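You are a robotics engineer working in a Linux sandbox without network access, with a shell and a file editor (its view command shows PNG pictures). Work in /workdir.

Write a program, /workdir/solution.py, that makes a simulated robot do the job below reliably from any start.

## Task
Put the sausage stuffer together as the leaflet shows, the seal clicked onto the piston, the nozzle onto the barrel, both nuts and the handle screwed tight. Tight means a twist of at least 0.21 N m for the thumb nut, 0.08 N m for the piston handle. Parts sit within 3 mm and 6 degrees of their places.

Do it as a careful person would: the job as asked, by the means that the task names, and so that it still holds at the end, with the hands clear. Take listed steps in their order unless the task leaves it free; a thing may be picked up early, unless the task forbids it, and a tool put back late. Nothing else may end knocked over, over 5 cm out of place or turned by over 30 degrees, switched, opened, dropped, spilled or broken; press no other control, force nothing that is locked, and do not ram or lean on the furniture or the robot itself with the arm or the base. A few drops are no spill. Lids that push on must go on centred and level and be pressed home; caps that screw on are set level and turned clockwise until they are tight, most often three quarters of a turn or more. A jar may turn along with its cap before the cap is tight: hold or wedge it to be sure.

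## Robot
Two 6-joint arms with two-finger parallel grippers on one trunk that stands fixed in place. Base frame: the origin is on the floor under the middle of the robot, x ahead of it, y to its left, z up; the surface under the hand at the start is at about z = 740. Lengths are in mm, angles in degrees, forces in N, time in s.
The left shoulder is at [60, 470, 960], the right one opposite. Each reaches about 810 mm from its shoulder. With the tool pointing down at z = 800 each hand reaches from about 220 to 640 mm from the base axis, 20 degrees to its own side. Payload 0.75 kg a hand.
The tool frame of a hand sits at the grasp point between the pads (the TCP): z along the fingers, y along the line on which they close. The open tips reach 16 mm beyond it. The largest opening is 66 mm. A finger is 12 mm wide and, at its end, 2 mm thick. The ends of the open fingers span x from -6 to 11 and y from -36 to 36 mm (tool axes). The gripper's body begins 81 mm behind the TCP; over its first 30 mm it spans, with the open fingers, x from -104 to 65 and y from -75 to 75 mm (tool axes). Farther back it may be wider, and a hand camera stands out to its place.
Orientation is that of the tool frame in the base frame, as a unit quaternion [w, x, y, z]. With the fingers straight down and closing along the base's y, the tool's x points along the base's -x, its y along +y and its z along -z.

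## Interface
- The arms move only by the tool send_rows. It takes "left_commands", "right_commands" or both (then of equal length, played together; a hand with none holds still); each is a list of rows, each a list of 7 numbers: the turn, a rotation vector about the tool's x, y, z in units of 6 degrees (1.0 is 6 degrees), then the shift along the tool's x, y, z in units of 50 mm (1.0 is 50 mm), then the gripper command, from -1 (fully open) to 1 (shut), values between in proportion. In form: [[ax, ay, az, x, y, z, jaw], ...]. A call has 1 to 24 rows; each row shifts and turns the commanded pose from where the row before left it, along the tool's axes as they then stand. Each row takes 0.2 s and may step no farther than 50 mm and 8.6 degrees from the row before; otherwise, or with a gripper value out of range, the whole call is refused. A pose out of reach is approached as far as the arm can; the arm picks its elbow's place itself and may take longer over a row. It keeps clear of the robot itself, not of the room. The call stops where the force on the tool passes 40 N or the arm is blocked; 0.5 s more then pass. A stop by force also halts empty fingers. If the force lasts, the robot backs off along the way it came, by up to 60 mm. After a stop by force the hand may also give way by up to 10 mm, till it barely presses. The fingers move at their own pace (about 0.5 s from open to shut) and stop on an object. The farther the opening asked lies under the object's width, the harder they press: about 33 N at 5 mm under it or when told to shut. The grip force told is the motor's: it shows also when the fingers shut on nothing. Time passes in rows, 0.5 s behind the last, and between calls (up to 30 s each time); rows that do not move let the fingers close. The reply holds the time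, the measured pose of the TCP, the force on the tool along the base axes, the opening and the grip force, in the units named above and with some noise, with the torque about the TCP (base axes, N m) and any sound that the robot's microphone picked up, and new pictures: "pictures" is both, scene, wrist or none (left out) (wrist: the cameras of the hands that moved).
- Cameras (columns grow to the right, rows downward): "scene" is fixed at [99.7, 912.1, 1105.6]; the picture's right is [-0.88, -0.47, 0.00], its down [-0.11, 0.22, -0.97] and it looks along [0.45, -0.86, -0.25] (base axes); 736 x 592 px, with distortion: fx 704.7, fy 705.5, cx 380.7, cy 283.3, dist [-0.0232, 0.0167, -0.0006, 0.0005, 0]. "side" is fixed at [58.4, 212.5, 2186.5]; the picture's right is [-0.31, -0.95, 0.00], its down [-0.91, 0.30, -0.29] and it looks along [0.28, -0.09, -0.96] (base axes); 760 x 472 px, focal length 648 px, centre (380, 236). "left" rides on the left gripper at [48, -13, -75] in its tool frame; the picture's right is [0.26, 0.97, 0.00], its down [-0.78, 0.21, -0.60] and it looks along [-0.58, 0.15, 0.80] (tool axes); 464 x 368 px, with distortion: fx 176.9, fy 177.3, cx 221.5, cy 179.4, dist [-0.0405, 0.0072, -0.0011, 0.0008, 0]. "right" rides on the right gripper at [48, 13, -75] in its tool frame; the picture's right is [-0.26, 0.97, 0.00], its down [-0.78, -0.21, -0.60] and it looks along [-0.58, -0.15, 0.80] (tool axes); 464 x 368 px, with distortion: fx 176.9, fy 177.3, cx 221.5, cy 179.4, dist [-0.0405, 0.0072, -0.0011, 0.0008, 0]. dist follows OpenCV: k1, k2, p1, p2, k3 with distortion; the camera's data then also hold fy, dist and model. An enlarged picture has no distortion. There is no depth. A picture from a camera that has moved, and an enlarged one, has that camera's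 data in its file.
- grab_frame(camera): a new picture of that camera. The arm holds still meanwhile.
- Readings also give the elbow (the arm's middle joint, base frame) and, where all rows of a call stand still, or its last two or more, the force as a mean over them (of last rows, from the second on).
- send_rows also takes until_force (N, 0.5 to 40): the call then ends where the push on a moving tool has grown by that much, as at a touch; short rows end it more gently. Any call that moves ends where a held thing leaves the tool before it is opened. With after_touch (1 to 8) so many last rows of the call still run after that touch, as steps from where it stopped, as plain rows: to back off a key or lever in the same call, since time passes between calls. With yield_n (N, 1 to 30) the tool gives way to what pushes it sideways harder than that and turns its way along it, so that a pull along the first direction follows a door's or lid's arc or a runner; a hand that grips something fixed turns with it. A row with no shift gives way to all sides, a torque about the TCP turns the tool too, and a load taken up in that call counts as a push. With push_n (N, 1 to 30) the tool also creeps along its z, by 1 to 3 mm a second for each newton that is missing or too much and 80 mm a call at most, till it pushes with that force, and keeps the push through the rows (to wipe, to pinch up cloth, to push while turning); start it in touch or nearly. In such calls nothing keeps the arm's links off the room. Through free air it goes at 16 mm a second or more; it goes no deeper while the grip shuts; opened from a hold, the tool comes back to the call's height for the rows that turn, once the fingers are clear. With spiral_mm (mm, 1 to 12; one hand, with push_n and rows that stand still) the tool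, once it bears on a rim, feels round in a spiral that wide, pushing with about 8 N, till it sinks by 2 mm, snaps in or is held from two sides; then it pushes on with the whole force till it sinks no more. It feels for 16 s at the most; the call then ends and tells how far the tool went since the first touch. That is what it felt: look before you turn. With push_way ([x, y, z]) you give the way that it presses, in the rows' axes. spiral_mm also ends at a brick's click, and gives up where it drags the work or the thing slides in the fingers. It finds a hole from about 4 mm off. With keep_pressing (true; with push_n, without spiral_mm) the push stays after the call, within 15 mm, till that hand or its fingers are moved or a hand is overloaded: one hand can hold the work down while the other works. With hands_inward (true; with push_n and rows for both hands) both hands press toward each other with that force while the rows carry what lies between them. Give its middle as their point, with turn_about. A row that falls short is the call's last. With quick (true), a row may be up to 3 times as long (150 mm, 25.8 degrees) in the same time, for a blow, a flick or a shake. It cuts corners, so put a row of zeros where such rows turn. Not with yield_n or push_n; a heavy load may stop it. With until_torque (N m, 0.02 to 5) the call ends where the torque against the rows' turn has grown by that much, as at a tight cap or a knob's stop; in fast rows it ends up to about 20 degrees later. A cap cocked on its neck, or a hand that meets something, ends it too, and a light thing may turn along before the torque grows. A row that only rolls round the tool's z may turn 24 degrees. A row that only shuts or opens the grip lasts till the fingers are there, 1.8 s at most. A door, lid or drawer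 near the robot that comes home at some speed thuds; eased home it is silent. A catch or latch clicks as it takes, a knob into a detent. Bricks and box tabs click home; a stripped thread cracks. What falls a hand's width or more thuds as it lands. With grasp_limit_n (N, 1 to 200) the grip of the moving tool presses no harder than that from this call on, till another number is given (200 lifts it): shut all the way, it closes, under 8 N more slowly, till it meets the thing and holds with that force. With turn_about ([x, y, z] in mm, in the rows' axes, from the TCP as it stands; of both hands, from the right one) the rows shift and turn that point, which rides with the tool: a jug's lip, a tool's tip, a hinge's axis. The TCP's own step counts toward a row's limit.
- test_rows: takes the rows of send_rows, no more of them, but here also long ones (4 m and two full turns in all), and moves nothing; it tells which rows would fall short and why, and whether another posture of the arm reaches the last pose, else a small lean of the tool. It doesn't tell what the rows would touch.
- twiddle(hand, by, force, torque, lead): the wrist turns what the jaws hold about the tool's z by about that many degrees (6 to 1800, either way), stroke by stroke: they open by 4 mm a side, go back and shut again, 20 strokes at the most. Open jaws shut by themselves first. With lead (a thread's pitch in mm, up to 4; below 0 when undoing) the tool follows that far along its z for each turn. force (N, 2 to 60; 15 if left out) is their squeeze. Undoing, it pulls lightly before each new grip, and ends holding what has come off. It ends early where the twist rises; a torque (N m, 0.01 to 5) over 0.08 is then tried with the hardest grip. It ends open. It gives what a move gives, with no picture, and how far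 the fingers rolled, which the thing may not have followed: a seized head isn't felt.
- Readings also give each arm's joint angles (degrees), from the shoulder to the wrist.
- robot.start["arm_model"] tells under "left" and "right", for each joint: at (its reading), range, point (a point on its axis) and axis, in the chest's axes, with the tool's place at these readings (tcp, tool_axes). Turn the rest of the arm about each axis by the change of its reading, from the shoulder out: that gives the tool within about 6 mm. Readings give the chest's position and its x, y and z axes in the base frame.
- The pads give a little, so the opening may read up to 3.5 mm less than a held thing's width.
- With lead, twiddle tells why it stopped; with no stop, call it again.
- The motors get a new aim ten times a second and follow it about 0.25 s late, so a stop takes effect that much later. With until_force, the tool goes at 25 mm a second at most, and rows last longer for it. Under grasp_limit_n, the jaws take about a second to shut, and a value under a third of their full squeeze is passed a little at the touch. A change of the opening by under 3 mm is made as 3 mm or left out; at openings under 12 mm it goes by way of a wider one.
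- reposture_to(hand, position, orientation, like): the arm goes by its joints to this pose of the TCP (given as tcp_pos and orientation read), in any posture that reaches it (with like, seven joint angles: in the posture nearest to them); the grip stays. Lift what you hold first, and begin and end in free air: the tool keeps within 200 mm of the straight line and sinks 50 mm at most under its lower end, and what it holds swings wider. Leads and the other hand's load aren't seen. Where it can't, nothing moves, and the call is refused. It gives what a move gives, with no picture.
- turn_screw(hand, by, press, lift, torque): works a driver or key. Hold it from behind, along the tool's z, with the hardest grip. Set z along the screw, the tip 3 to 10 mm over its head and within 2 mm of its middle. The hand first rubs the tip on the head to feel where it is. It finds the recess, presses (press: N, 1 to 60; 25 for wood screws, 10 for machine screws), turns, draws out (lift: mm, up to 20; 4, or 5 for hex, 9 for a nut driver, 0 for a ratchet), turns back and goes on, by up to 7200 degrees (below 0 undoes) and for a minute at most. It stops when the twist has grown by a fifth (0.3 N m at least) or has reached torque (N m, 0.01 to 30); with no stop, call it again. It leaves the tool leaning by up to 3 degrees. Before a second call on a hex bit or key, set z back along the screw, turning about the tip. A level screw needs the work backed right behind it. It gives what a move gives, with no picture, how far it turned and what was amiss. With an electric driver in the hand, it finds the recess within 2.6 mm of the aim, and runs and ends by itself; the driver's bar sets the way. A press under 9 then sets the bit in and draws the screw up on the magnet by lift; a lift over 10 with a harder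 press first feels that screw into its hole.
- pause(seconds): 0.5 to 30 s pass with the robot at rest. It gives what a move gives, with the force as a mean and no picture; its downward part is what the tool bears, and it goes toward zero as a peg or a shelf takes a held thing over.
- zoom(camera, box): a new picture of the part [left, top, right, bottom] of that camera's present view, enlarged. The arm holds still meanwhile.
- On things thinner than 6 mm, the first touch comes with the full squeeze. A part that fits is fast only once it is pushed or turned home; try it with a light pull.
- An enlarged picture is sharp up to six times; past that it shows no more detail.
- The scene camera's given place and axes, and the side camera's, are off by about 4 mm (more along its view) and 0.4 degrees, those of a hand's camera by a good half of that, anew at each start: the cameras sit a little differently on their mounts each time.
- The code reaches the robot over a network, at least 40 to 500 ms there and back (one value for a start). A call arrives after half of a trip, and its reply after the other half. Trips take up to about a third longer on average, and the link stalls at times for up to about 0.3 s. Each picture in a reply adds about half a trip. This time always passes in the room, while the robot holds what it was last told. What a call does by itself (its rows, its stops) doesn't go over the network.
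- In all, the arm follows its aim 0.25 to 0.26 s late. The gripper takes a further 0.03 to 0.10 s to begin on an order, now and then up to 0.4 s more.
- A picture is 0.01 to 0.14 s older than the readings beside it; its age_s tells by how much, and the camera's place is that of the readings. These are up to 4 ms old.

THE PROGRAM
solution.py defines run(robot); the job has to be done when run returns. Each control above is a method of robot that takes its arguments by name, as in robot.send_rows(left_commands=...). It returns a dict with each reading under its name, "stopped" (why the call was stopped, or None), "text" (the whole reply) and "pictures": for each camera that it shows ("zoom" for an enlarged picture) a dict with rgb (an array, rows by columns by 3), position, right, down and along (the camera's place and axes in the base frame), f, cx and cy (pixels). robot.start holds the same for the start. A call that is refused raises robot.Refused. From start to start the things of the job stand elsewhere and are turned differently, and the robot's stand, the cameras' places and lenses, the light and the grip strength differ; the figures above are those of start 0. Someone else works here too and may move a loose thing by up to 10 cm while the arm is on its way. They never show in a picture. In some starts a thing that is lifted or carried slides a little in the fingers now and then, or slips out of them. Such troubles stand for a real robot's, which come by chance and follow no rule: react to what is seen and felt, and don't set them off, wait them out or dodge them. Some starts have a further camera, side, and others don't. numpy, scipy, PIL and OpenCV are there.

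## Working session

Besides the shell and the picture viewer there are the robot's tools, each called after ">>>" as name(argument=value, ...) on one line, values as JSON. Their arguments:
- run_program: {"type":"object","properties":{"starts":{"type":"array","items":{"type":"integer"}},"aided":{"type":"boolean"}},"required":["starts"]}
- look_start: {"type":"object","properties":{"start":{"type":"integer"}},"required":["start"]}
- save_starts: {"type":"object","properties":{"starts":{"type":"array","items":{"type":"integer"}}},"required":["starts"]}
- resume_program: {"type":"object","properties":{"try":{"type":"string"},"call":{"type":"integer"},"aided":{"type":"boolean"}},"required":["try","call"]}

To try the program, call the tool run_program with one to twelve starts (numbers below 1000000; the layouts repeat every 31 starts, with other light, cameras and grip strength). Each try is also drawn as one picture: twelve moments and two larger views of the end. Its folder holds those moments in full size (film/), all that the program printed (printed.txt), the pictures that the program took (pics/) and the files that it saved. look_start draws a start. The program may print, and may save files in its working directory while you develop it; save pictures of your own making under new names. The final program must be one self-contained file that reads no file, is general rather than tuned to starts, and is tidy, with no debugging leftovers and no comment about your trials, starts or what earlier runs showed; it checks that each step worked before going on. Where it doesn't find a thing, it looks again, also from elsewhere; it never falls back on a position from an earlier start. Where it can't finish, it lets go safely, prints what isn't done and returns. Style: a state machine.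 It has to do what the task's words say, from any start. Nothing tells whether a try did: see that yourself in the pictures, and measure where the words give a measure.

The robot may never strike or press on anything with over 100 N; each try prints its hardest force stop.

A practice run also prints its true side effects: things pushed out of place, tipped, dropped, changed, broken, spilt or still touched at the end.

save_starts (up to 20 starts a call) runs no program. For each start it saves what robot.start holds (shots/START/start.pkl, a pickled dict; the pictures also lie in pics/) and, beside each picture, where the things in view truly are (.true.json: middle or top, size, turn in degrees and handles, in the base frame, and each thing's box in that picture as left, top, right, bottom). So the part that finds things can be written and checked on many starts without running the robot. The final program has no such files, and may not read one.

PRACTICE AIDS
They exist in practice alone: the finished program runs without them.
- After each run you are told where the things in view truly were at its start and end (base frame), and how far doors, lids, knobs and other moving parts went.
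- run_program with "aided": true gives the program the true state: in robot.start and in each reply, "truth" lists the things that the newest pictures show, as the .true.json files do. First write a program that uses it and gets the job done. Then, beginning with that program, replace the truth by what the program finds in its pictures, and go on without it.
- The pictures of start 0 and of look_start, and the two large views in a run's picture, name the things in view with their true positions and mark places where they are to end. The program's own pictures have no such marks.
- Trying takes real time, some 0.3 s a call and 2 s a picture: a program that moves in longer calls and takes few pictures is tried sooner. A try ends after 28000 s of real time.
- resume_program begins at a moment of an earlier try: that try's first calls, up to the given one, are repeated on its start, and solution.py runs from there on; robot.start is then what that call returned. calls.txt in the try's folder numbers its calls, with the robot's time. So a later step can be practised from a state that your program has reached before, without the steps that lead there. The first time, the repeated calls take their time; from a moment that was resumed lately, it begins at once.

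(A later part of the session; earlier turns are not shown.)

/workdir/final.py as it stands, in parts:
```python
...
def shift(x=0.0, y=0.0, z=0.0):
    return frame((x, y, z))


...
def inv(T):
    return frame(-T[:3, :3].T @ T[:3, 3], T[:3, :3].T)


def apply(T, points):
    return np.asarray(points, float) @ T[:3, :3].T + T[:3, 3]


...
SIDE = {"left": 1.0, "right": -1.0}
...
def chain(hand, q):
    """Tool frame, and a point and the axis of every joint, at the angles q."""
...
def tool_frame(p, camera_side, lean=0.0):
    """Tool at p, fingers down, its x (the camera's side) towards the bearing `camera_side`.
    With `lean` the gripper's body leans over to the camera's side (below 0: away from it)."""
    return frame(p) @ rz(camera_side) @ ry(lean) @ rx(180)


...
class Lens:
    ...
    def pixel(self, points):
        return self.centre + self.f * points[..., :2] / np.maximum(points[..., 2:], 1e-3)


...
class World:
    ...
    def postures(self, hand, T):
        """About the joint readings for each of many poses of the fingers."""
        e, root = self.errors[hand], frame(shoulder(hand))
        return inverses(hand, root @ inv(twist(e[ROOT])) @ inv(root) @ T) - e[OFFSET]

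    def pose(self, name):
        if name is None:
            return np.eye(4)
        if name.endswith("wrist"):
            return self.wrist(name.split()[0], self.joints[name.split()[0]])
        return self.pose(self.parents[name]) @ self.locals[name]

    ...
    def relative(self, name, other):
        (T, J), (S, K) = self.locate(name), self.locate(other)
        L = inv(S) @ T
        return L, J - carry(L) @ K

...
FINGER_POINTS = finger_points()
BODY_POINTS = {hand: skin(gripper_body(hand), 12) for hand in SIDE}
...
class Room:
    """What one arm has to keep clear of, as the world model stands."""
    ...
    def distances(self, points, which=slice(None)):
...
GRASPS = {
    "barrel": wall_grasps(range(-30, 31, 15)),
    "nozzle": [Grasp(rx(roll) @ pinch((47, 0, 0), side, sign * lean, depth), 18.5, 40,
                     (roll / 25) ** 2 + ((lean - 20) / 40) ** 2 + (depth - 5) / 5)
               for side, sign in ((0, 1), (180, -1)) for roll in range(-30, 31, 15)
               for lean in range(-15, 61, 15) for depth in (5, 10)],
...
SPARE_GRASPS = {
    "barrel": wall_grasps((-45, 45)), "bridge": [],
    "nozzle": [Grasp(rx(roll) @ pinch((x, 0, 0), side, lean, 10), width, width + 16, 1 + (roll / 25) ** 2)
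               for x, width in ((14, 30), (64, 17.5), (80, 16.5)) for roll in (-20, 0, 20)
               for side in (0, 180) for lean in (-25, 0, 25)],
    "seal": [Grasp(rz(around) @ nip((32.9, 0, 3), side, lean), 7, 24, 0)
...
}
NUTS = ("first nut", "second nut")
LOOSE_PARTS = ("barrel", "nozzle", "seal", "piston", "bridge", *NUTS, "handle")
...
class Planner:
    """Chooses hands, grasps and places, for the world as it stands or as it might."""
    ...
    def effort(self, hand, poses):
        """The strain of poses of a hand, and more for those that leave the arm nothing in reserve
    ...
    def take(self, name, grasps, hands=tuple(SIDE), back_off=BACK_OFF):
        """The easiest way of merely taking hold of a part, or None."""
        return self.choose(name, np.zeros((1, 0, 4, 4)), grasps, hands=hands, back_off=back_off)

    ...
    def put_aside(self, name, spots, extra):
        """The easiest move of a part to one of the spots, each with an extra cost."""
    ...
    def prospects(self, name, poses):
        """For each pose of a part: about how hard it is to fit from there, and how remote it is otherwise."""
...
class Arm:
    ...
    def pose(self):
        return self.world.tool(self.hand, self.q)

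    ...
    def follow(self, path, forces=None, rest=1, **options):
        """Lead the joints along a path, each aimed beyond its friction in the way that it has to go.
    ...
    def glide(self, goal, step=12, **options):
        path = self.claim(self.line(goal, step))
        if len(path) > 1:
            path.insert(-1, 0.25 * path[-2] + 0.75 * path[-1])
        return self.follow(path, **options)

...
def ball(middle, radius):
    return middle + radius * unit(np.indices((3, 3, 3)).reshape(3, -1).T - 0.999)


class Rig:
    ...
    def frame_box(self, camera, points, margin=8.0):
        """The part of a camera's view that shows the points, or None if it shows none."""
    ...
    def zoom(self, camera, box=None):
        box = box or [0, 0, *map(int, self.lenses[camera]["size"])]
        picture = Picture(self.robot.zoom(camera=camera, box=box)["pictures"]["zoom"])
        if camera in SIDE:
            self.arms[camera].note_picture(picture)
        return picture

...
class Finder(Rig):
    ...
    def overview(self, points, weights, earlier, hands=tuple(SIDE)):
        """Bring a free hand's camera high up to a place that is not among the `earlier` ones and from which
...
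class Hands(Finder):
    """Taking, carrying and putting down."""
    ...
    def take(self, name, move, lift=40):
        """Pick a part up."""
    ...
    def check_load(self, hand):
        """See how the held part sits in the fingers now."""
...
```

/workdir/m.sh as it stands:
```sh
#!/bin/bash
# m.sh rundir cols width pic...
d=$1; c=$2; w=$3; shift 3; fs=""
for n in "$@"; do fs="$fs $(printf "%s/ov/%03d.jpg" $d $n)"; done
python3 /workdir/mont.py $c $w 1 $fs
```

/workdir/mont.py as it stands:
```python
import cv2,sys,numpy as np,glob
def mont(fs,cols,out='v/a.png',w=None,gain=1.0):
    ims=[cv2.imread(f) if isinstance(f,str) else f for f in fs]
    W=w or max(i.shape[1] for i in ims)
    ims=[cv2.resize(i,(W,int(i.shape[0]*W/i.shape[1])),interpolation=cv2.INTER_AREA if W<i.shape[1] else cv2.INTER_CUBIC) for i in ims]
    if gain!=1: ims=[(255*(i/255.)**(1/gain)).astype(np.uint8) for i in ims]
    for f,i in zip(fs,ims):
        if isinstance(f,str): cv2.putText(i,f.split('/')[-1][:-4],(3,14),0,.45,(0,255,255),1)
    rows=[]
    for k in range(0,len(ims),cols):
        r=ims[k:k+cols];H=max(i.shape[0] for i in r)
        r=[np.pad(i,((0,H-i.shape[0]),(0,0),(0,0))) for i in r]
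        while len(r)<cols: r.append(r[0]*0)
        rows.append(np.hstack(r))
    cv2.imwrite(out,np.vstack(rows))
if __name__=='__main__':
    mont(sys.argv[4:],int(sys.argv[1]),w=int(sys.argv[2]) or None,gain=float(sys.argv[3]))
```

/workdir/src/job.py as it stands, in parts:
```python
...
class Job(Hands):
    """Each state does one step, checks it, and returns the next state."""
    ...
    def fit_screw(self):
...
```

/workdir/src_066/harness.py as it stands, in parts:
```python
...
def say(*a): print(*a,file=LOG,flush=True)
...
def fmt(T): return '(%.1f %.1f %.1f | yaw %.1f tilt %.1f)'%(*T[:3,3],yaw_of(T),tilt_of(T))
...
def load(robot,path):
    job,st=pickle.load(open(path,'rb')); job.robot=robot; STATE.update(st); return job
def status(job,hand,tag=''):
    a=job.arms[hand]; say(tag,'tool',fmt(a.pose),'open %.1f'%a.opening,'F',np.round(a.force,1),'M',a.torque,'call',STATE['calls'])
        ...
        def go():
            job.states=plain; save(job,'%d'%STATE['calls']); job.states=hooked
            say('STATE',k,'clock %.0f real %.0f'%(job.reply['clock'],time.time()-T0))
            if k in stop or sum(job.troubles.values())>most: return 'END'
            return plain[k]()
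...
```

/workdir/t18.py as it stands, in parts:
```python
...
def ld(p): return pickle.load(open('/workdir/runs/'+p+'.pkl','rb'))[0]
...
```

```bash
cd /workdir; cat > solution.py <<'EOF'
import sys; sys.path.insert(0,'/workdir/src')
from harness import *
def run(robot):
    job=Job(robot); W=job.world; a=job.arms['left']; k=0
    for side,lean,p in ((0,0,(380,430,880)),(60,0,(380,430,880)),(120,0,(380,430,880)),(180,0,(380,430,880)),(240,0,(380,430,880)),(300,0,(380,430,880))):
        T=tool_frame(p,side,lean)
        q=W.postures('left',T)
        if np.isnan(q).any(): continue
        a.follow([a.q+(q-a.q)*s for s in np.linspace(.1,1,10)])
        pts=apply(a.pose,BODY_POINTS['left'])
        for cam in ('scene','side'):
            if cam not in job.lenses: continue
            box=job.frame_box(cam,np.r_[pts,apply(a.pose,[(0,0,-220)])],15)
            pic=job.zoom(cam,box)
            im=(255*(pic.rgb[:,:,::-1]/255.)**.55).astype(np.uint8).copy()
            cv2.imwrite('ov/%03d.jpg'%(k+100),im)
            uv=pic.pixel(apply(inv(W.pose(cam+' camera')),pts))
            for u in uv: cv2.circle(im,tuple(int(x) for x in u),1,(0,255,0),-1)
            cv2.imwrite('ov/%03d.jpg'%k,im); k+=1
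            pickle.dump((pic.rgb,pic.f,inv(W.pose(cam+' camera'))@a.pose,pic.pixel(np.array([[0,0,1.]]))),open('g%d.pkl'%k,'wb'))
EOF
```

```text
(no output)
```

>>> run_program(starts=[0])

```text
start 0: the program ran to its end; ended at 23 s after 19 calls; force stops 0; side effects: none; picture: runs/068_start0/film.png
truly, at the start (base frame, mm): stuffer base middle [444.0, -3.0, 826.0], turned 101.0 degrees; stuffer barrel middle [538.0, 398.0, 799.0], turned -94.0 degrees; stuffer piston middle [511.0, -388.0, 836.0], turned -87.0 degrees; guide bridge middle [409.0, -332.0, 751.0], turned -87.0 degrees; sausage nozzle middle [408.0, 272.0, 764.0], turned -94.0 degrees; piston seal middle [492.0, -255.0, 750.0], turned -122.0 degrees; thumb nut middle [444.0, 362.0, 754.0], turned -37.0 degrees; thumb nut middle [316.0, -336.0, 754.0], turned 141.0 degrees; piston handle middle [302.0, -153.0, 755.0], turned 72.0 degrees; parts tray middle [424.0, -331.0, 745.0], turned -87.0 degrees; parts tray middle [471.0, 343.0, 752.0], turned -94.0 degrees; oregano shaker middle [695.0, -251.0, 786.0], turned -90.0 degrees
truly, at the end (base frame, mm): stuffer base middle [444.0, -3.0, 826.0], turned 101.0 degrees; stuffer barrel middle [538.0, 398.0, 799.0], turned -94.0 degrees; stuffer piston middle [511.0, -388.0, 836.0], turned -87.0 degrees; guide bridge middle [409.0, -332.0, 751.0], turned -87.0 degrees; sausage nozzle middle [408.0, 272.0, 764.0], turned -94.0 degrees; piston seal middle [492.0, -255.0, 750.0], turned -122.0 degrees; thumb nut middle [444.0, 362.0, 754.0], turned -37.0 degrees; thumb nut middle [316.0, -336.0, 754.0], turned 141.0 degrees; piston handle middle [302.0, -153.0, 755.0], turned 72.0 degrees; parts tray middle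 [471.0, 343.0, 752.0], turned -94.0 degrees; parts tray middle [424.0, -331.0, 745.0], turned -87.0 degrees; leaflet middle [767.0, 308.0, 873.0], turned -87.0 degrees; oregano shaker middle [695.0, -251.0, 786.0], turned -90.0 degrees
```

```bash
cd /workdir; cp final_052.py solution.py; ls runs/068_start0/ov; ./m.sh runs/068_start0 3 640 0 2 4 6 8 10
```

```text
000.jpg
001.jpg
002.jpg
003.jpg
004.jpg
005.jpg
006.jpg
007.jpg
008.jpg
009.jpg
010.jpg
011.jpg
100.jpg
101.jpg
102.jpg
103.jpg
104.jpg
105.jpg
106.jpg
107.jpg
108.jpg
109.jpg
110.jpg
111.jpg
```

View /workdir/v/a.png

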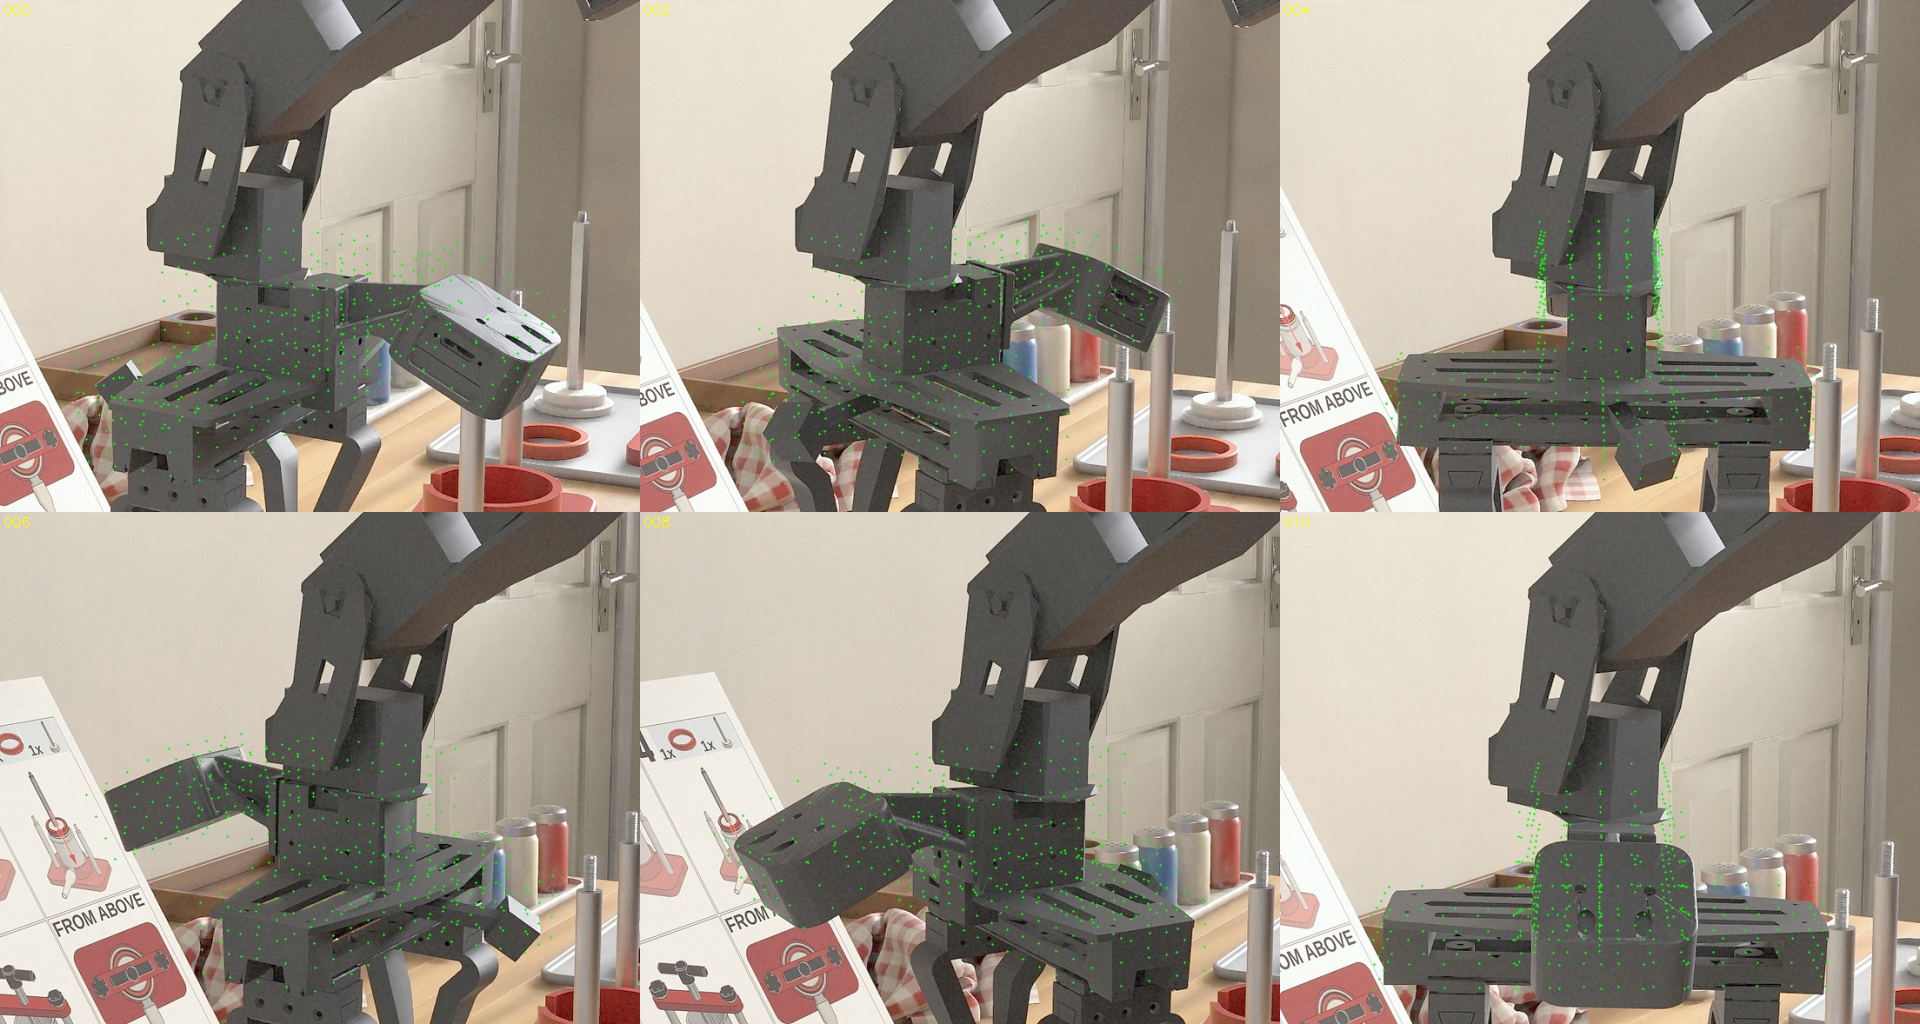

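```bash
cd /workdir; cat > solution.py <<'EOF'
import sys; sys.path.insert(0,'/workdir/src')
from harness import *
def run(robot):
    job=load(robot,'/workdir/runs/067_start2014/state_536.pkl'); W=job.world; a=job.arms['right']; k=0
    def pd(self,hand,spot):
        world, arm, name = self.world, self.arms[hand], self.arms[hand].holding
        def tool(rise): return shift(z=rise) @ spot @ inv(world.relative(name, hand)[0])
        self.go(hand, tool(30)); status(job,hand,'at30')
        self.check_load(hand)
        for z in (26,22,18,14,10,6):
            r=arm.glide(tool(z),until_force=8); status(job,hand,'z%d %s'%(z,r))
            if not r: break
        say('why',why(Room(W,hand),arm.q,arm.opening))
        p=apply(W.pose('bridge'),(0,80,7)); 
        if np.linalg.norm(p-arm.pose[:3,3])>np.linalg.norm(apply(W.pose('bridge'),(0,-80,7))-arm.pose[:3,3]): p=apply(W.pose('bridge'),(0,-80,7))
        pts=apply(arm.pose,BODY_POINTS[hand]); k=0; earlier=[]
        for cam in ('scene','side',None,None,None):
            if cam is None: cam=job.overview(ball(p,70),None,earlier,['left'])
            if cam not in job.lenses: continue
            pic=job.zoom(cam,job.frame_box(cam,ball(p,90),5))
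            im=(255*(pic.rgb[:,:,::-1]/255.)**.55).astype(np.uint8).copy()
            for u in pic.pixel(apply(inv(W.pose(cam+' camera')),pts)): cv2.circle(im,tuple(int(x) for x in u),1,(0,255,0),-1)
            cv2.imwrite('ov/%03d.jpg'%(900+k),im); k+=1
        raise SystemExit
    Hands.put_down=pd
    try: job.fit_screw()
    except SystemExit: pass
def why(room,q,opening,load=()):
    T=room.world.tool(room.hand,q); f=FINGER_POINTS+[0,opening/2,0]; j=chain(room.hand,q)[1]
    out=[]
    sets=[('fing',apply(T,np.r_[f,f*[1,-1,1]]),0),('body',apply(T,BODY_POINTS[room.hand]),2),('arm',np.r_[np.linspace(j[2],j[3],9),np.linspace(j[3],apply(T,(0,0,-150)),3)],40)]
    for n,p,m in sets:
        d=room.distances(p).min(1)-m; out.append('%s:%s %.0f'%(n,room.names[d.argmin()],d.min()))
    return ' '.join(out)
EOF
```

```text
(no output)
```

>>> resume_program(try="067_start2014", call=536)

```text
start 2014: the program ran to its end; ended at 985 s after 38 calls; force stops 0; side effects: sp nut1 is still touched; picture: runs/069_start2014/film.png
truly, at the start (base frame, mm): stuffer base middle [441.0, 105.0, 826.0], turned 2.0 degrees; stuffer barrel middle [463.0, 575.0, 799.0], turned -82.0 degrees; stuffer piston middle [450.0, -257.0, 836.0], turned -22.0 degrees; guide bridge middle [323.0, -195.0, 751.0], turned -101.0 degrees; sausage nozzle middle [361.0, 425.0, 764.0], turned -82.0 degrees; piston seal middle [485.0, -150.0, 750.0], turned -96.0 degrees; thumb nut middle [540.0, 500.0, 754.0], turned 144.0 degrees; thumb nut middle [406.0, -77.0, 754.0], turned 169.0 degrees; piston handle middle [246.0, -243.0, 759.0], turned -113.0 degrees; parts tray middle [408.0, 507.0, 752.0], turned -82.0 degrees; parts tray middle [395.0, -201.0, 745.0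], turned -96.0 degrees; leaflet middle [756.0, 445.0, 873.0], turned -99.0 degrees; oregano shaker middle [645.0, -101.0, 786.0], turned -90.0 degrees; fennel shaker middle [645.0, -177.0, 786.0], turned -90.0 degrees; parmesan shaker middle [645.0, -253.0, 786.0], turned -90.0 degrees; checked napkin middle [711.0, 101.0, 764.0], its own corners [[616.0, 87.0, 741.0], [667.0, 184.0, 740.0], [750.0, 171.0, 741.0], [738.0, -30.0, 743.0]], 24% lying open
truly, at the end (base frame, mm): stuffer base middle [288.0, 115.0, 826.0], turned 93.0 degrees; stuffer barrel middle [304.0, 116.0, 814.0], turned 93.0 degrees; stuffer piston middle [288.0, 115.0, 855.0], turned 4.0 degrees; guide bridge middle [288.0, 115.0, 897.0], turned 93.0 degrees; sausage nozzle middle [393.0, 121.0, 781.0], turned 93.0 degrees; piston seal middle [288.0, 115.0, 777.0], turned 78.0 degrees; thumb nut middle [285.0, 190.0, 914.0], turned -172.0 degrees; thumb nut middle [311.0, -415.0, 1055.0], turned -168.0 degrees; piston handle middle [246.0, -243.0, 759.0], turned -113.0 degrees; parts tray middle [394.0, -201.0, 745.0], turned -96.0 degrees; chili shaker middle [645.0, -329.0, 786.0], turned -90.0 degrees
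```

```bash
cd /workdir; cp final_052.py solution.py; grep -v "^  pic" runs/069_start2014/log.txt | cut -c1-220; ./m.sh runs/069_start2014 3 620 $(ls runs/069_start2014/ov | grep ^9 | sed s/.jpg//)
```

```text
 REACH second nut right cost 8.3 lean 0 (400.0 -83.5 744.0 | yaw 18.4 tilt 0.0) to (316.5 -31.8 740.0 | yaw 98.8 tilt 0.0) call 536
  gripped tool (402.4 -84.9 769.7 | yaw 168.6 tilt 179.7) open 26.9 F [ 1.3  1.3 -0.1] M [-0.01 -0.03  0.03] call 552
at30 tool (319.2 -29.0 797.7 | yaw -111.0 tilt 179.5) open 26.9 F [-2.1 -5.8  2.1] M [ 0.35 -0.05  0.13] call 557
z26 True tool (316.9 -28.4 791.2 | yaw -110.8 tilt 179.7) open 26.9 F [1.1 0.1 0.2] M [-0.03  0.01  0.06] call 559
z22 True tool (317.6 -30.1 786.1 | yaw -111.2 tilt 179.7) open 26.9 F [-0.6 -1.4  0.4] M [ 0.06 -0.03  0.07] call 560
z18 True tool (317.0 -29.2 782.9 | yaw -111.1 tilt 179.8) open 26.9 F [-0.8 -0.5  0.4] M [-0.02  0.04 -0.05] call 561
z14 True tool (317.9 -29.0 779.3 | yaw -111.1 tilt 179.8) open 26.9 F [-0.3  0.9  0.5] M [ 0.01 -0.02  0.02] call 562
z10 True tool (317.2 -28.3 774.2 | yaw -111.1 tilt 179.7) open 26.9 F [-1.  -2.1  0.1] M [-0.06 -0.06  0.06] call 563
z6 True tool (316.9 -29.3 771.9 | yaw -111.1 tilt 179.8) open 26.9 F [0.2 0.9 1.4] M [-0.06  0.05  0.02] call 564
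why fing:second nut -2 body:bridge 10 arm:bridge 15
```

View /workdir/v/a.png

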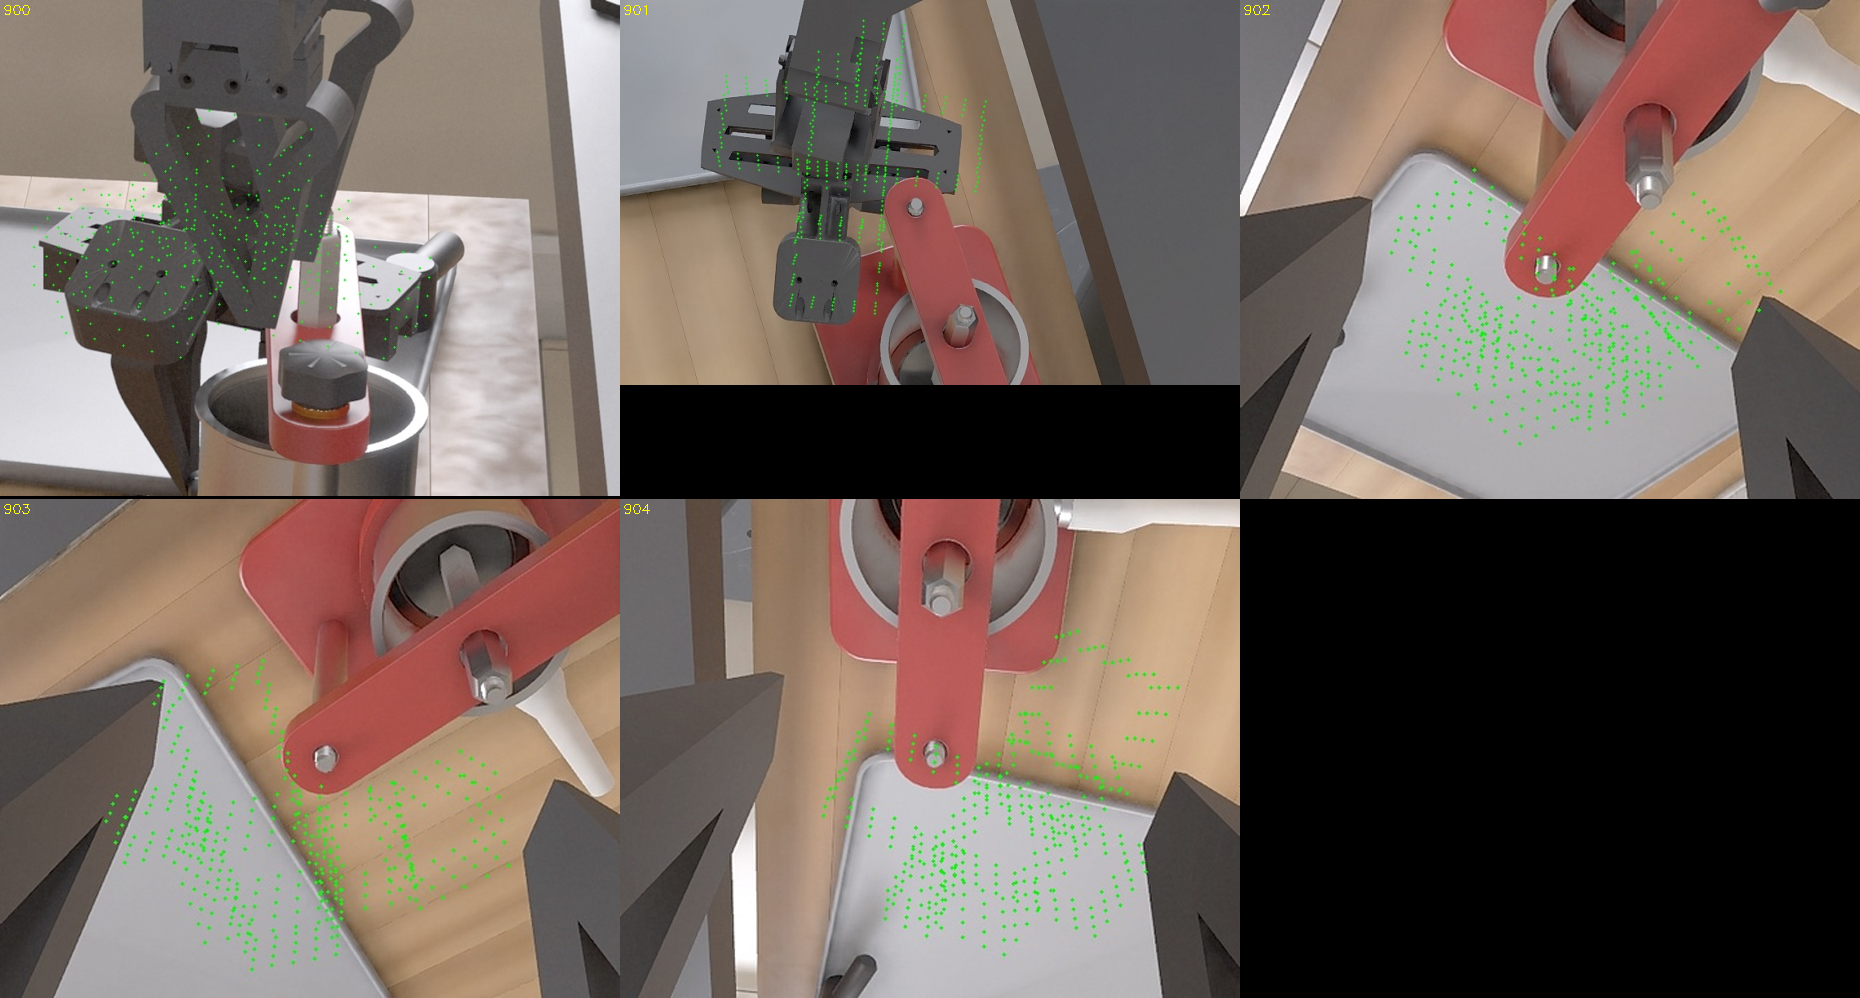

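```bash
cd /workdir; sed -n 1,75p src/see.py; grep -n "convincing" -A4 src/see.py
```

```text
from parts import *

# ------------------------------------------------------------ edge fitting

RANDOM = np.random.default_rng(0)
EDGE_NOISE = 0.05


def camera_frame(data):
    axes = np.array([data["right"], data["down"], data["along"]], float).T
    return frame(data["position"], Rotation.from_matrix(axes).as_matrix())


def smooth(image, sigma):
    return cv2.GaussianBlur(image, (0, 0), sigma)


class Lens:
    """A camera without distortion."""

    def __init__(self, f, centre, size):
        self.f, self.centre, self.size = float(f), np.array(centre, float), np.array(size)

    def pixel(self, points):
        return self.centre + self.f * points[..., :2] / np.maximum(points[..., 2:], 1e-3)


class Picture(Lens):
    """An enlarged (and so undistorted) picture."""

    def __init__(self, data):
        self.rgb = np.asarray(data["rgb"])[:, :, :3]
        super().__init__(data["f"], (data["cx"], data["cy"]), self.rgb.shape[1::-1])
        self.stated = camera_frame(data)
        self.tones = smooth(np.sqrt(self.rgb.astype(np.float32) + 8), 0.7)
        self.fields = {}

    def sample(self, uv):
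        uv = uv.astype(np.float32)
        return cv2.remap(self.tones, uv[..., 0], uv[..., 1], cv2.INTER_LINEAR, borderMode=cv2.BORDER_REPLICATE)

    def without(self, screens):
        """A copy with no edges where the given meshes are."""
        mask = np.zeros(self.tones.shape[:2], np.uint8)
        for mesh, T in screens:
            corners = apply(T, mesh.triangles)
            for triangle in np.clip(self.pixel(corners[(corners[..., 2] > 8).all(1)]), -9000, 9000):
                cv2.fillConvexPoly(mask, triangle.round().astype(np.int32), 1)
        other = copy.copy(self)
        other.fields = {0: self.field(0) * (cv2.dilate(mask, np.ones((5, 5), np.uint8)) == 0)}
        return other

    def field(self, level):
        """Three complex edge maps, blurred by 2**level: any edge (at twice its angle), redness, lightness."""
        if level not in self.fields:
            if level == 0:
                tones = smooth(self.tones, 0.7)
                g = (cv2.Sobel(tones, cv2.CV_32F, 1, 0) + 1j * cv2.Sobel(tones, cv2.CV_32F, 0, 1)) / 8
                red, light = g[..., 0] - g[..., 1], g.mean(2)
                maps = [(g ** 2).mean(2) / (1.3 * smooth((abs(g) ** 2).mean(2), 1.3) + 0.06 ** 2),
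                        red / np.sqrt(1.3 * smooth(abs(red) ** 2, 1.3) + 0.25 ** 2),
                        light / np.sqrt(1.3 * smooth(abs(light) ** 2, 1.3) + 0.25 ** 2)]
            else:
                sigma = 1.2 * math.sqrt(3) * 2 ** (level - 1)
                maps = [2 * (smooth(m.real, sigma) + 1j * smooth(m.imag, sigma)) for m in self.field(level - 1)]
            maps = np.array(maps, np.complex64)
            maps[:, [0, -1]] = maps[:, :, [0, -1]] = 0
            self.fields[level] = maps
        return self.fields[level]


class Outline:
    """The visible edge points of a group of meshes at the pose T before the camera, `beyond` or more off its axis."""

    def __init__(self, picture, group, T, screens=(), spacing=4.0, margin=-3, beyond=0):
212:    def convincing(self):
213-        """The wider the search was (`spread`, in pixels), the better the edges have to agree."""
214-        return (self.count >= 20 and self.surprise < 6 and self.score > 0.4 + 0.01 * min(self.spread, 15)
215-                and self.score * math.sqrt(self.count) > 2 + 1.2 * math.log1p(self.spread))
216-
```

```bash
cd /workdir; cat > t52.py <<'EOF'
from t18 import *
j=ld('067_start2012/state_468'); W=j.world
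for n in W.parts:
    if 'camera' not in n: print(n,fmt(W.pose(n)))
n='first nut'; P=Planner(W); print(W.pose(n)[:3,2], W.dead_ends)
G=GRASPS['nut']+SPARE_GRASPS['nut']
m=P.take(n,G); print(m and (m.hand,m.cost,fmt(W.pose(n)@m.grasp.pose)))
spots=P.spots(n); print(len(spots))
on,rem=P.prospects(n,np.r_[spots,[W.pose(n)]]); print(np.sort(on)[:5],rem[-1],np.sort(rem)[:5])
m=P.put_aside(n,spots,on[:-1]); print(m)
for hand in SIDE:
  room=P.rooms[hand]
  for g in G:
    T=W.pose(n)@g.pose; ap=np.array([T@shift(z=-b) for b in (0,22,45)]); e=P.effort(hand,ap).max()
    if np.isfinite(e) and abs(g.pose[2,2])>.3 and g.pose[2,2]<0: print(hand,'%.1f'%e,fmt(T),np.round(g.pose[:3,2],1),why(room,W.postures(hand,T),g.opening))
EOF
python3 t52.py | head -60
```

```text
base (352.2 44.5 740.1 | yaw 15.3 tilt 0.1)
left tray (441.4 451.4 740.0 | yaw 176.6 tilt 0.6)
nozzle (405.0 59.1 781.3 | yaw 17.4 tilt 0.7)
barrel (352.1 44.2 759.0 | yaw 16.0 tilt 0.1)
right tray (467.8 -230.5 740.0 | yaw -175.8 tilt 0.3)
piston (351.9 43.9 763.1 | yaw 31.6 tilt 0.2)
bridge (351.5 43.7 890.2 | yaw 15.2 tilt 0.6)
seal (351.8 43.8 771.3 | yaw 71.9 tilt 0.2)
handle (353.3 -134.9 743.9 | yaw 16.6 tilt 0.1)
second nut (329.3 -247.2 743.9 | yaw 5.1 tilt 0.1)
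first nut (275.3 178.4 755.6 | yaw -64.1 tilt 90.7)
[-0.9  -0.43 -0.01] []
('left', np.float64(2.7088371393734674), '(267.1 172.6 766.6 | yaw -157.2 tilt 161.9)')
3076
[0. 0. 0. 0. 0.] 60.0 [30. 30. 30. 30. 30.]
None
left 0.1 (256.8 164.0 761.6 | yaw 5.2 tilt 131.7) [ 0.  -0.9 -0.5] fing:table -6 body:robot -55 arm:robot 8
left 0.1 (259.0 165.0 761.7 | yaw 5.2 tilt 131.7) [ 0.  -0.9 -0.5] fing:table -6 body:robot -54 arm:robot 9
left 0.0 (259.4 166.8 759.9 | yaw -7.2 tilt 122.6) [ 0.  -0.7 -0.7] fing:table -6 body:robot -76 arm:robot -30
left 0.1 (261.7 166.3 761.7 | yaw 5.2 tilt 131.7) [ 0.  -0.9 -0.5] fing:table -5 body:robot -51 arm:robot 12
left 0.2 (252.0 169.7 760.8 | yaw 45.0 tilt 130.8) [ 0.6 -0.4 -0.7] fing:robot -13 body:robot -84 arm:robot -16
left 0.5 (253.3 171.2 762.9 | yaw 37.0 tilt 143.5) [ 0.8 -0.4 -0.5] fing:robot -5 body:robot -53 arm:robot 9
left 0.2 (254.3 170.8 760.8 | yaw 45.0 tilt 130.8) [ 0.6 -0.4 -0.7] fing:robot -11 body:robot -84 arm:robot -16
left 0.5 (255.5 172.3 763.0 | yaw 37.0 tilt 143.5) [ 0.8 -0.4 -0.5] fing:robot -3 body:robot -53 arm:robot 9
left 0.2 (257.0 172.1 760.8 | yaw 45.0 tilt 130.8) [ 0.6 -0.4 -0.7] fing:robot -8 body:robot -84 arm:robot -16
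left 0.5 (258.3 173.6 763.0 | yaw 37.0 tilt 143.5) [ 0.8 -0.4 -0.5] fing:robot -0 body:robot -53 arm:robot 9
left 0.2 (261.7 164.4 763.8 | yaw -174.8 tilt 131.7) [-0.  -0.9 -0.5] fing:table -5 body:robot -9 arm:robot 12
left 0.3 (258.9 163.9 762.8 | yaw 172.8 tilt 122.6) [-0.  -0.7 -0.7] fing:table -6 body:robot -29 arm:robot -29
left 0.2 (264.0 165.5 763.8 | yaw -174.8 tilt 131.7) [-0.  -0.9 -0.5] fing:table -5 body:bridge -7 arm:robot 14
left 0.3 (261.2 165.0 762.9 | yaw 172.8 tilt 122.6) [-0.  -0.7 -0.7] fing:table -6 body:robot -27 arm:robot -28
left 0.2 (266.7 166.8 763.9 | yaw -174.8 tilt 131.7) [-0.  -0.9 -0.5] fing:table -5 body:bridge -7 arm:robot 16
left 0.3 (263.9 166.3 762.9 | yaw 172.8 tilt 122.6) [-0.  -0.7 -0.7] fing:table -6 body:robot -24 arm:robot -26
left 0.0 (253.3 167.0 761.1 | yaw 16.1 tilt 133.6) [ 0.4 -0.6 -0.7] fing:robot -6 body:robot -77 arm:robot -11
left 0.0 (255.1 167.4 763.4 | yaw 20.0 tilt 148.1) [ 0.4 -0.7 -0.5] fing:table 4 body:robot -46 arm:robot 17
left 0.0 (255.5 168.1 761.1 | yaw 16.1 tilt 133.6) [ 0.4 -0.6 -0.7] fing:robot -4 body:robot -75 arm:robot -11
left 0.0 (257.3 168.5 763.4 | yaw 20.0 tilt 148.1) [ 0.4 -0.7 -0.5] fing:table 4 body:robot -44 arm:robot 18
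left 0.0 (258.3 169.3 761.1 | yaw 16.1 tilt 133.6) [ 0.4 -0.6 -0.7] fing:robot -1 body:robot -75 arm:robot -11
left 0.0 (260.1 169.8 763.4 | yaw 20.0 tilt 148.1) [ 0.4 -0.7 -0.5] fing:table 4 body:robot -44 arm:robot 19
left 0.7 (259.5 169.0 766.1 | yaw -160.0 tilt 148.1) [ 0.4 -0.8 -0.5] fing:table 4 body:robot -19 arm:robot 21
left 1.1 (257.0 168.1 764.9 | yaw -163.9 tilt 133.6) [ 0.4 -0.6 -0.7] fing:robot -3 body:robot -36 arm:robot -7
left 1.5 (254.8 167.3 763.0 | yaw -170.5 tilt 118.9) [ 0.2 -0.4 -0.9] fing:robot -12 body:robot -42 arm:robot -40
left 0.7 (261.7 170.1 766.1 | yaw -160.0 tilt 148.1) [ 0.4 -0.8 -0.5] fing:table 4 body:robot -19 arm:robot 21
left 1.1 (259.2 169.1 764.9 | yaw -163.9 tilt 133.6) [ 0.4 -0.6 -0.7] fing:robot -1 body:robot -34 arm:robot -7
left 1.5 (257.0 168.4 763.1 | yaw -170.5 tilt 118.9) [ 0.2 -0.4 -0.9] fing:robot -10 body:robot -40 arm:robot -40
left 0.7 (264.5 171.4 766.2 | yaw -160.0 tilt 148.1) [ 0.4 -0.8 -0.5] fing:table 4 body:robot -17 arm:robot 22
left 1.1 (261.9 170.4 765.0 | yaw -163.9 tilt 133.6) [ 0.4 -0.6 -0.7] fing:robot 2 body:robot -31 arm:robot -7
left 1.5 (259.7 169.7 763.1 | yaw -170.5 tilt 118.9) [ 0.2 -0.4 -0.9] fing:robot -7 body:robot -38 arm:robot -40
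right 0.1 (253.3 167.0 761.1 | yaw 16.1 tilt 133.6) [ 0.4 -0.6 -0.7] fing:robot -6 body:robot -76 arm:robot -10
right 0.8 (255.1 167.4 763.4 | yaw 20.0 tilt 148.1) [ 0.4 -0.7 -0.5] fing:table 5 body:robot -45 arm:robot 18
right 0.1 (255.5 168.1 761.1 | yaw 16.1 tilt 133.6) [ 0.4 -0.6 -0.7] fing:robot -4 body:robot -75 arm:robot -10
right 0.1 (258.3 169.3 761.1 | yaw 16.1 tilt 133.6) [ 0.4 -0.6 -0.7] fing:robot -1 body:robot -74 arm:robot -10
right 0.3 (257.0 168.1 764.9 | yaw -163.9 tilt 133.6) [ 0.4 -0.6 -0.7] fing:robot -3 body:robot -46 arm:robot -7
right 0.2 (259.2 169.1 764.9 | yaw -163.9 tilt 133.6) [ 0.4 -0.6 -0.7] fing:robot -1 body:robot -44 arm:robot -7
right 0.2 (261.9 170.4 765.0 | yaw -163.9 tilt 133.6) [ 0.4 -0.6 -0.7] fing:robot 2 body:robot -41 arm:robot -7
```

```bash
cd /workdir; n=$(grep -n "STATE SEAL" runs/067_start2013/log.txt | head -1 | cut -d: -f1); sed -n $n,$((n+75))p runs/067_start2013/log.txt | cut -c1-210
```

```text
STATE SEAL clock 258 real 438
 REACH seal right cost 3.1 lean 44 (549.9 -419.8 744.0 | yaw -0.3 tilt 0.0) to (587.4 -510.7 761.1 | yaw 17.9 tilt 0.1) call 180
  pic 111 right f=602: seal 0.96 n537 s0.8 w5 0.5 -0.8 0.1 0.0 -0.1 -0.3
  pic 112 right f=453: seal 0.93 n465 s0.3 w2 0.1 0.2 -0.1 0.0 -0.0 0.0
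  pic 113 right f=505: seal 0.87 n575 s1.0 w2 -0.2 -0.1 -0.2 0.0 -0.0 -0.0
  gripped tool (518.8 -414.2 765.0 | yaw 69.9 tilt 135.9) open 6.0 F [-2.6 -0.4  1.4] M [-0.02 -0.02 -0.01] call 196
  pic 114 right f=350: seal 0.85 n361 s1.4 w10 1.0 3.0 0.8 0.7 -0.2 3.0
  pic 115 right f=354: seal 0.83 n364 s0.5 w4 0.0 0.1 0.0 -0.7 0.1 0.1
  pic 116 scene f=2228: piston 1.07 n759 s1.4 w3 -3.8 1.1 1.9 0.2 0.0 -0.1
  pic 117 right f=354: seal 0.85 n364 s0.1 w4 0.0 -0.0 -0.0 0.1 -0.1 0.0
  pic 118 scene f=3369: piston 1.05 n253 s0.7 w2 -2.8 0.2 2.0 0.0 0.0 -0.0; seal 0.93 n321 s2.7 w5 1.8 0.8 -1.3 -0.8 -1.0 -0.0
  pic 119 scene f=3369: piston 1.15 n236 s0.7 w2 -2.8 0.2 2.1 0.0 0.0 -0.0; seal 0.92 n315 s0.9 w2 1.5 0.4 -0.3 -0.0 -0.2 0.1
  lined up sd[0.7 0.3 0.5 0.2 0.2 0.7] seal h 173.5 (-0.0 -0.6 173.5 | yaw 0.2 tilt 0.4) F [-3.7  0.6 -0.4] open 6.0 call 210
  pic 120 right f=354: seal 0.87 n272 s0.6 w4 -0.2 -0.1 -0.3 0.3 0.3 -0.1
  pic 121 right f=312: piston 0.83 n358 s0.7 w3 -0.0 0.0 -0.2 0.0 0.0 0.2; seal 0.87 n240 s0.3 w2 -0.1 -0.0 0.0 0.0 0.1 0.0
  pic 122 scene f=3541: piston 1.00 n504 s0.9 w1 -4.1 0.4 3.0 0.0 -0.0 -0.0; seal 0.74 n159 s0.7 w2 0.8 0.2 -0.4 -0.2 -0.1 0.0
  pic 123 scene f=3541: piston 1.02 n435 s0.9 w1 -3.9 0.4 2.9 0.0 -0.0 -0.0; seal 0.74 n162 s1.0 w2 1.0 0.3 -0.2 -0.1 -0.2 -0.0
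  lined up sd[0.3 0.3 0.3 0.4 0.3 0.7] seal h 6.4 (0.3 0.4 6.4 | yaw 0.1 tilt 0.1) F [-2.9  2.   0. ] open 6.0 call 219
  push(0,) seal h 2.8 (2.6 -0.8 2.8 | yaw -0.2 tilt 0.5) F [-1.3  0.4  1.1] open 6.0 call 220
  pic 124 right f=458: piston 0.89 n346 s0.2 w6 -0.1 -0.2 0.1 -0.0 -0.0 0.0; seal 0.96 n272 s2.9 w7 1.1 -0.1 4.6 3.9 9.5 0.1
  pic 125 scene f=3800: piston 1.05 n562 s0.8 w2 -3.0 0.5 2.2 0.0 0.0 -0.0; seal 1.08 n495 s1.4 w3 1.9 0.3 -0.5 0.7 -0.0 -0.0
 SEAL (0.9 -0.6 14.5 | yaw -19.8 tilt 10.5)
  pic 126 right f=364: piston 0.91 n413 s0.6 w1 0.1 0.1 0.1 -0.0 0.0 -0.0; seal 0.99 n353 s0.6 w1 0.1 0.2 -0.5 0.0 -0.0 -0.0
  pic 127 right f=443: piston 1.07 n519 s0.6 w2 0.2 0.1 -0.2 -0.0 -0.0 0.0; seal 0.96 n493 s0.7 w1 0.0 0.1 -0.5 0.0 0.0 0.0
  pic 128 right f=508: piston* 0.64 n507 s0.9 w6 0.6 -1.1 0.4 -0.0 0.0 0.5; seal 0.97 n502 s3.4 w6 2.0 -1.1 5.3 6.0 9.3 -0.1
  pic 129 scene f=3800: piston 1.07 n516 s0.6 w2 -2.7 0.3 1.9 0.0 -0.0 0.0; seal 1.07 n548 s2.1 w4 1.9 0.2 -0.3 0.5 0.6 -0.0
TROUBLE SEAL Trouble('the seal is not on the piston') call 241
   at run > go > fit_seal > press_seal > see_seal
SAVED 241 at call 241
STATE RECOVER clock 349 real 603
  pic 130 scene f=2272: base 0.91 n1161 s1.7 w2 0.6 -0.2 -0.1 0.0 -0.0 -0.4
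  pic 131 right f=1044: seal 1.07 n297 s4.9 w9 3.7 -1.7 0.3 5.6 10.2 -7.8
  pic 132 right f=729: piston 0.85 n360 s0.7 w2 -0.5 1.1 1.4 -0.0 -0.0 0.0
  pic 133 right f=873: bridge 1.01 n286 s0.8 w1 0.1 0.2 -0.8 -0.0 0.0 0.0
  pic 134 left f=1010: first nut 0.69 n84 s0.5 w7 0.4 -0.7 1.4 -0.1 -0.0 0.0
  pic 135 right f=1049: second nut 1.06 n94 s0.3 w3 -0.4 -0.1 0.4 -0.0 0.0 0.0
  pic 136 right f=1026: handle 0.79 n260 s0.4 w1 -0.1 0.0 0.6 -0.0 -0.0 -0.1
 RECOVERED SEAL seal(589.8 -512.2 760.2 | yaw 10.9 tilt 11.8); first nut(389.4 259.2 740.0 | yaw 0.7 tilt 8.1)
SAVED 254 at call 254
STATE SEAL clock 361 real 628
TROUBLE SEAL NoWay("the seal can't be lifted off the piston's head") call 254
   at run > go > fit_seal > thread_seal
SAVED 254 at call 254
STATE RECOVER clock 361 real 628
  pic 137 scene f=2272: base 0.91 n1164 s0.8 w1 0.4 -0.1 -0.2 -0.0 -0.0 -0.1
  pic 138 right f=1058: seal 0.72 n313 s3.3 w8 0.4 -0.1 6.7 4.6 6.3 4.2
  pic 139 scene f=4241: seal 1.07 n648 s2.6 w14 3.4 -1.2 -5.7 2.3 3.3 -2.1
  pic 140 right f=736: piston 0.86 n354 s0.6 w1 -0.6 0.7 1.0 -0.0 -0.0 0.0
  pic 141 right f=864: bridge 1.05 n280 s0.6 w1 0.7 -0.4 -1.3 -0.0 -0.0 0.0
  pic 142 left f=1023: first nut 0.69 n85 s0.5 w1 -0.1 -0.0 -0.0 -0.0 0.0 0.0
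  pic 143 right f=1049: second nut 1.06 n94 s1.0 w1 -0.2 -0.1 0.6 0.0 -0.0 -0.0
  pic 144 right f=1028: handle 0.79 n260 s0.8 w1 -0.2 0.1 0.4 -0.0 -0.0 -0.0
 RECOVERED SEAL seal(588.7 -512.9 760.3 | yaw 21.0 tilt 11.9); first nut(389.4 259.3 740.0 | yaw 0.7 tilt 8.1)
SAVED 266 at call 266
STATE SEAL clock 367 real 655
TROUBLE SEAL NoWay("the seal can't be lifted off the piston's head") call 266
   at run > go > fit_seal > thread_seal
SAVED 266 at call 266
STATE RECOVER clock 367 real 655
  pic 145 scene f=2272: base 0.91 n1166 s0.5 w1 0.3 -0.1 -0.2 -0.0 -0.0 -0.1
  pic 146 right f=1044: seal 1.08 n295 s0.9 w2 2.4 -0.7 -1.7 -0.0 0.0 -0.0
  pic 147 right f=736: piston 0.85 n358 s0.6 w1 -0.5 0.7 1.1 -0.0 -0.0 -0.0
  pic 148 right f=864: bridge 1.04 n281 s0.4 w1 0.6 -0.3 -1.1 -0.0 0.0 0.0
  pic 149 left f=1023: first nut 0.69 n85 s0.5 w1 -0.1 -0.0 0.1 0.0 0.0 -0.0
  pic 150 right f=1035: second nut 1.06 n93 s1.3 w1 -0.0 -0.2 0.2 0.0 -0.0 -0.0
  pic 151 right f=1026: handle 0.78 n259 s0.3 w1 -0.1 0.1 0.6 -0.0 -0.0 -0.0
 RECOVERED SEAL seal(589.7 -512.3 759.4 | yaw 21.0 tilt 11.9); first nut(389.4 259.3 740.1 | yaw 0.7 tilt 8.1)
SAVED 277 at call 277
STATE SEAL clock 374 real 677
TROUBLE SEAL NoWay("the seal can't be lifted off the piston's head") call 277
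   at run > go > fit_seal > thread_seal
SAVED 277 at call 277
STATE RECOVER clock 374 real 677
  pic 152 scene f=2272: base 0.92 n1164 s0.3 w1 0.4 -0.1 -0.2 0.0 -0.0 -0.0
  pic 153 right f=1044: seal 1.08 n295 s0.6 w1 0.9 -0.8 -1.0 -0.0 0.0 -0.0
  pic 154 right f=736: piston 0.85 n357 s0.6 w1 -0.6 0.9 1.2 -0.0 -0.0 -0.0
```

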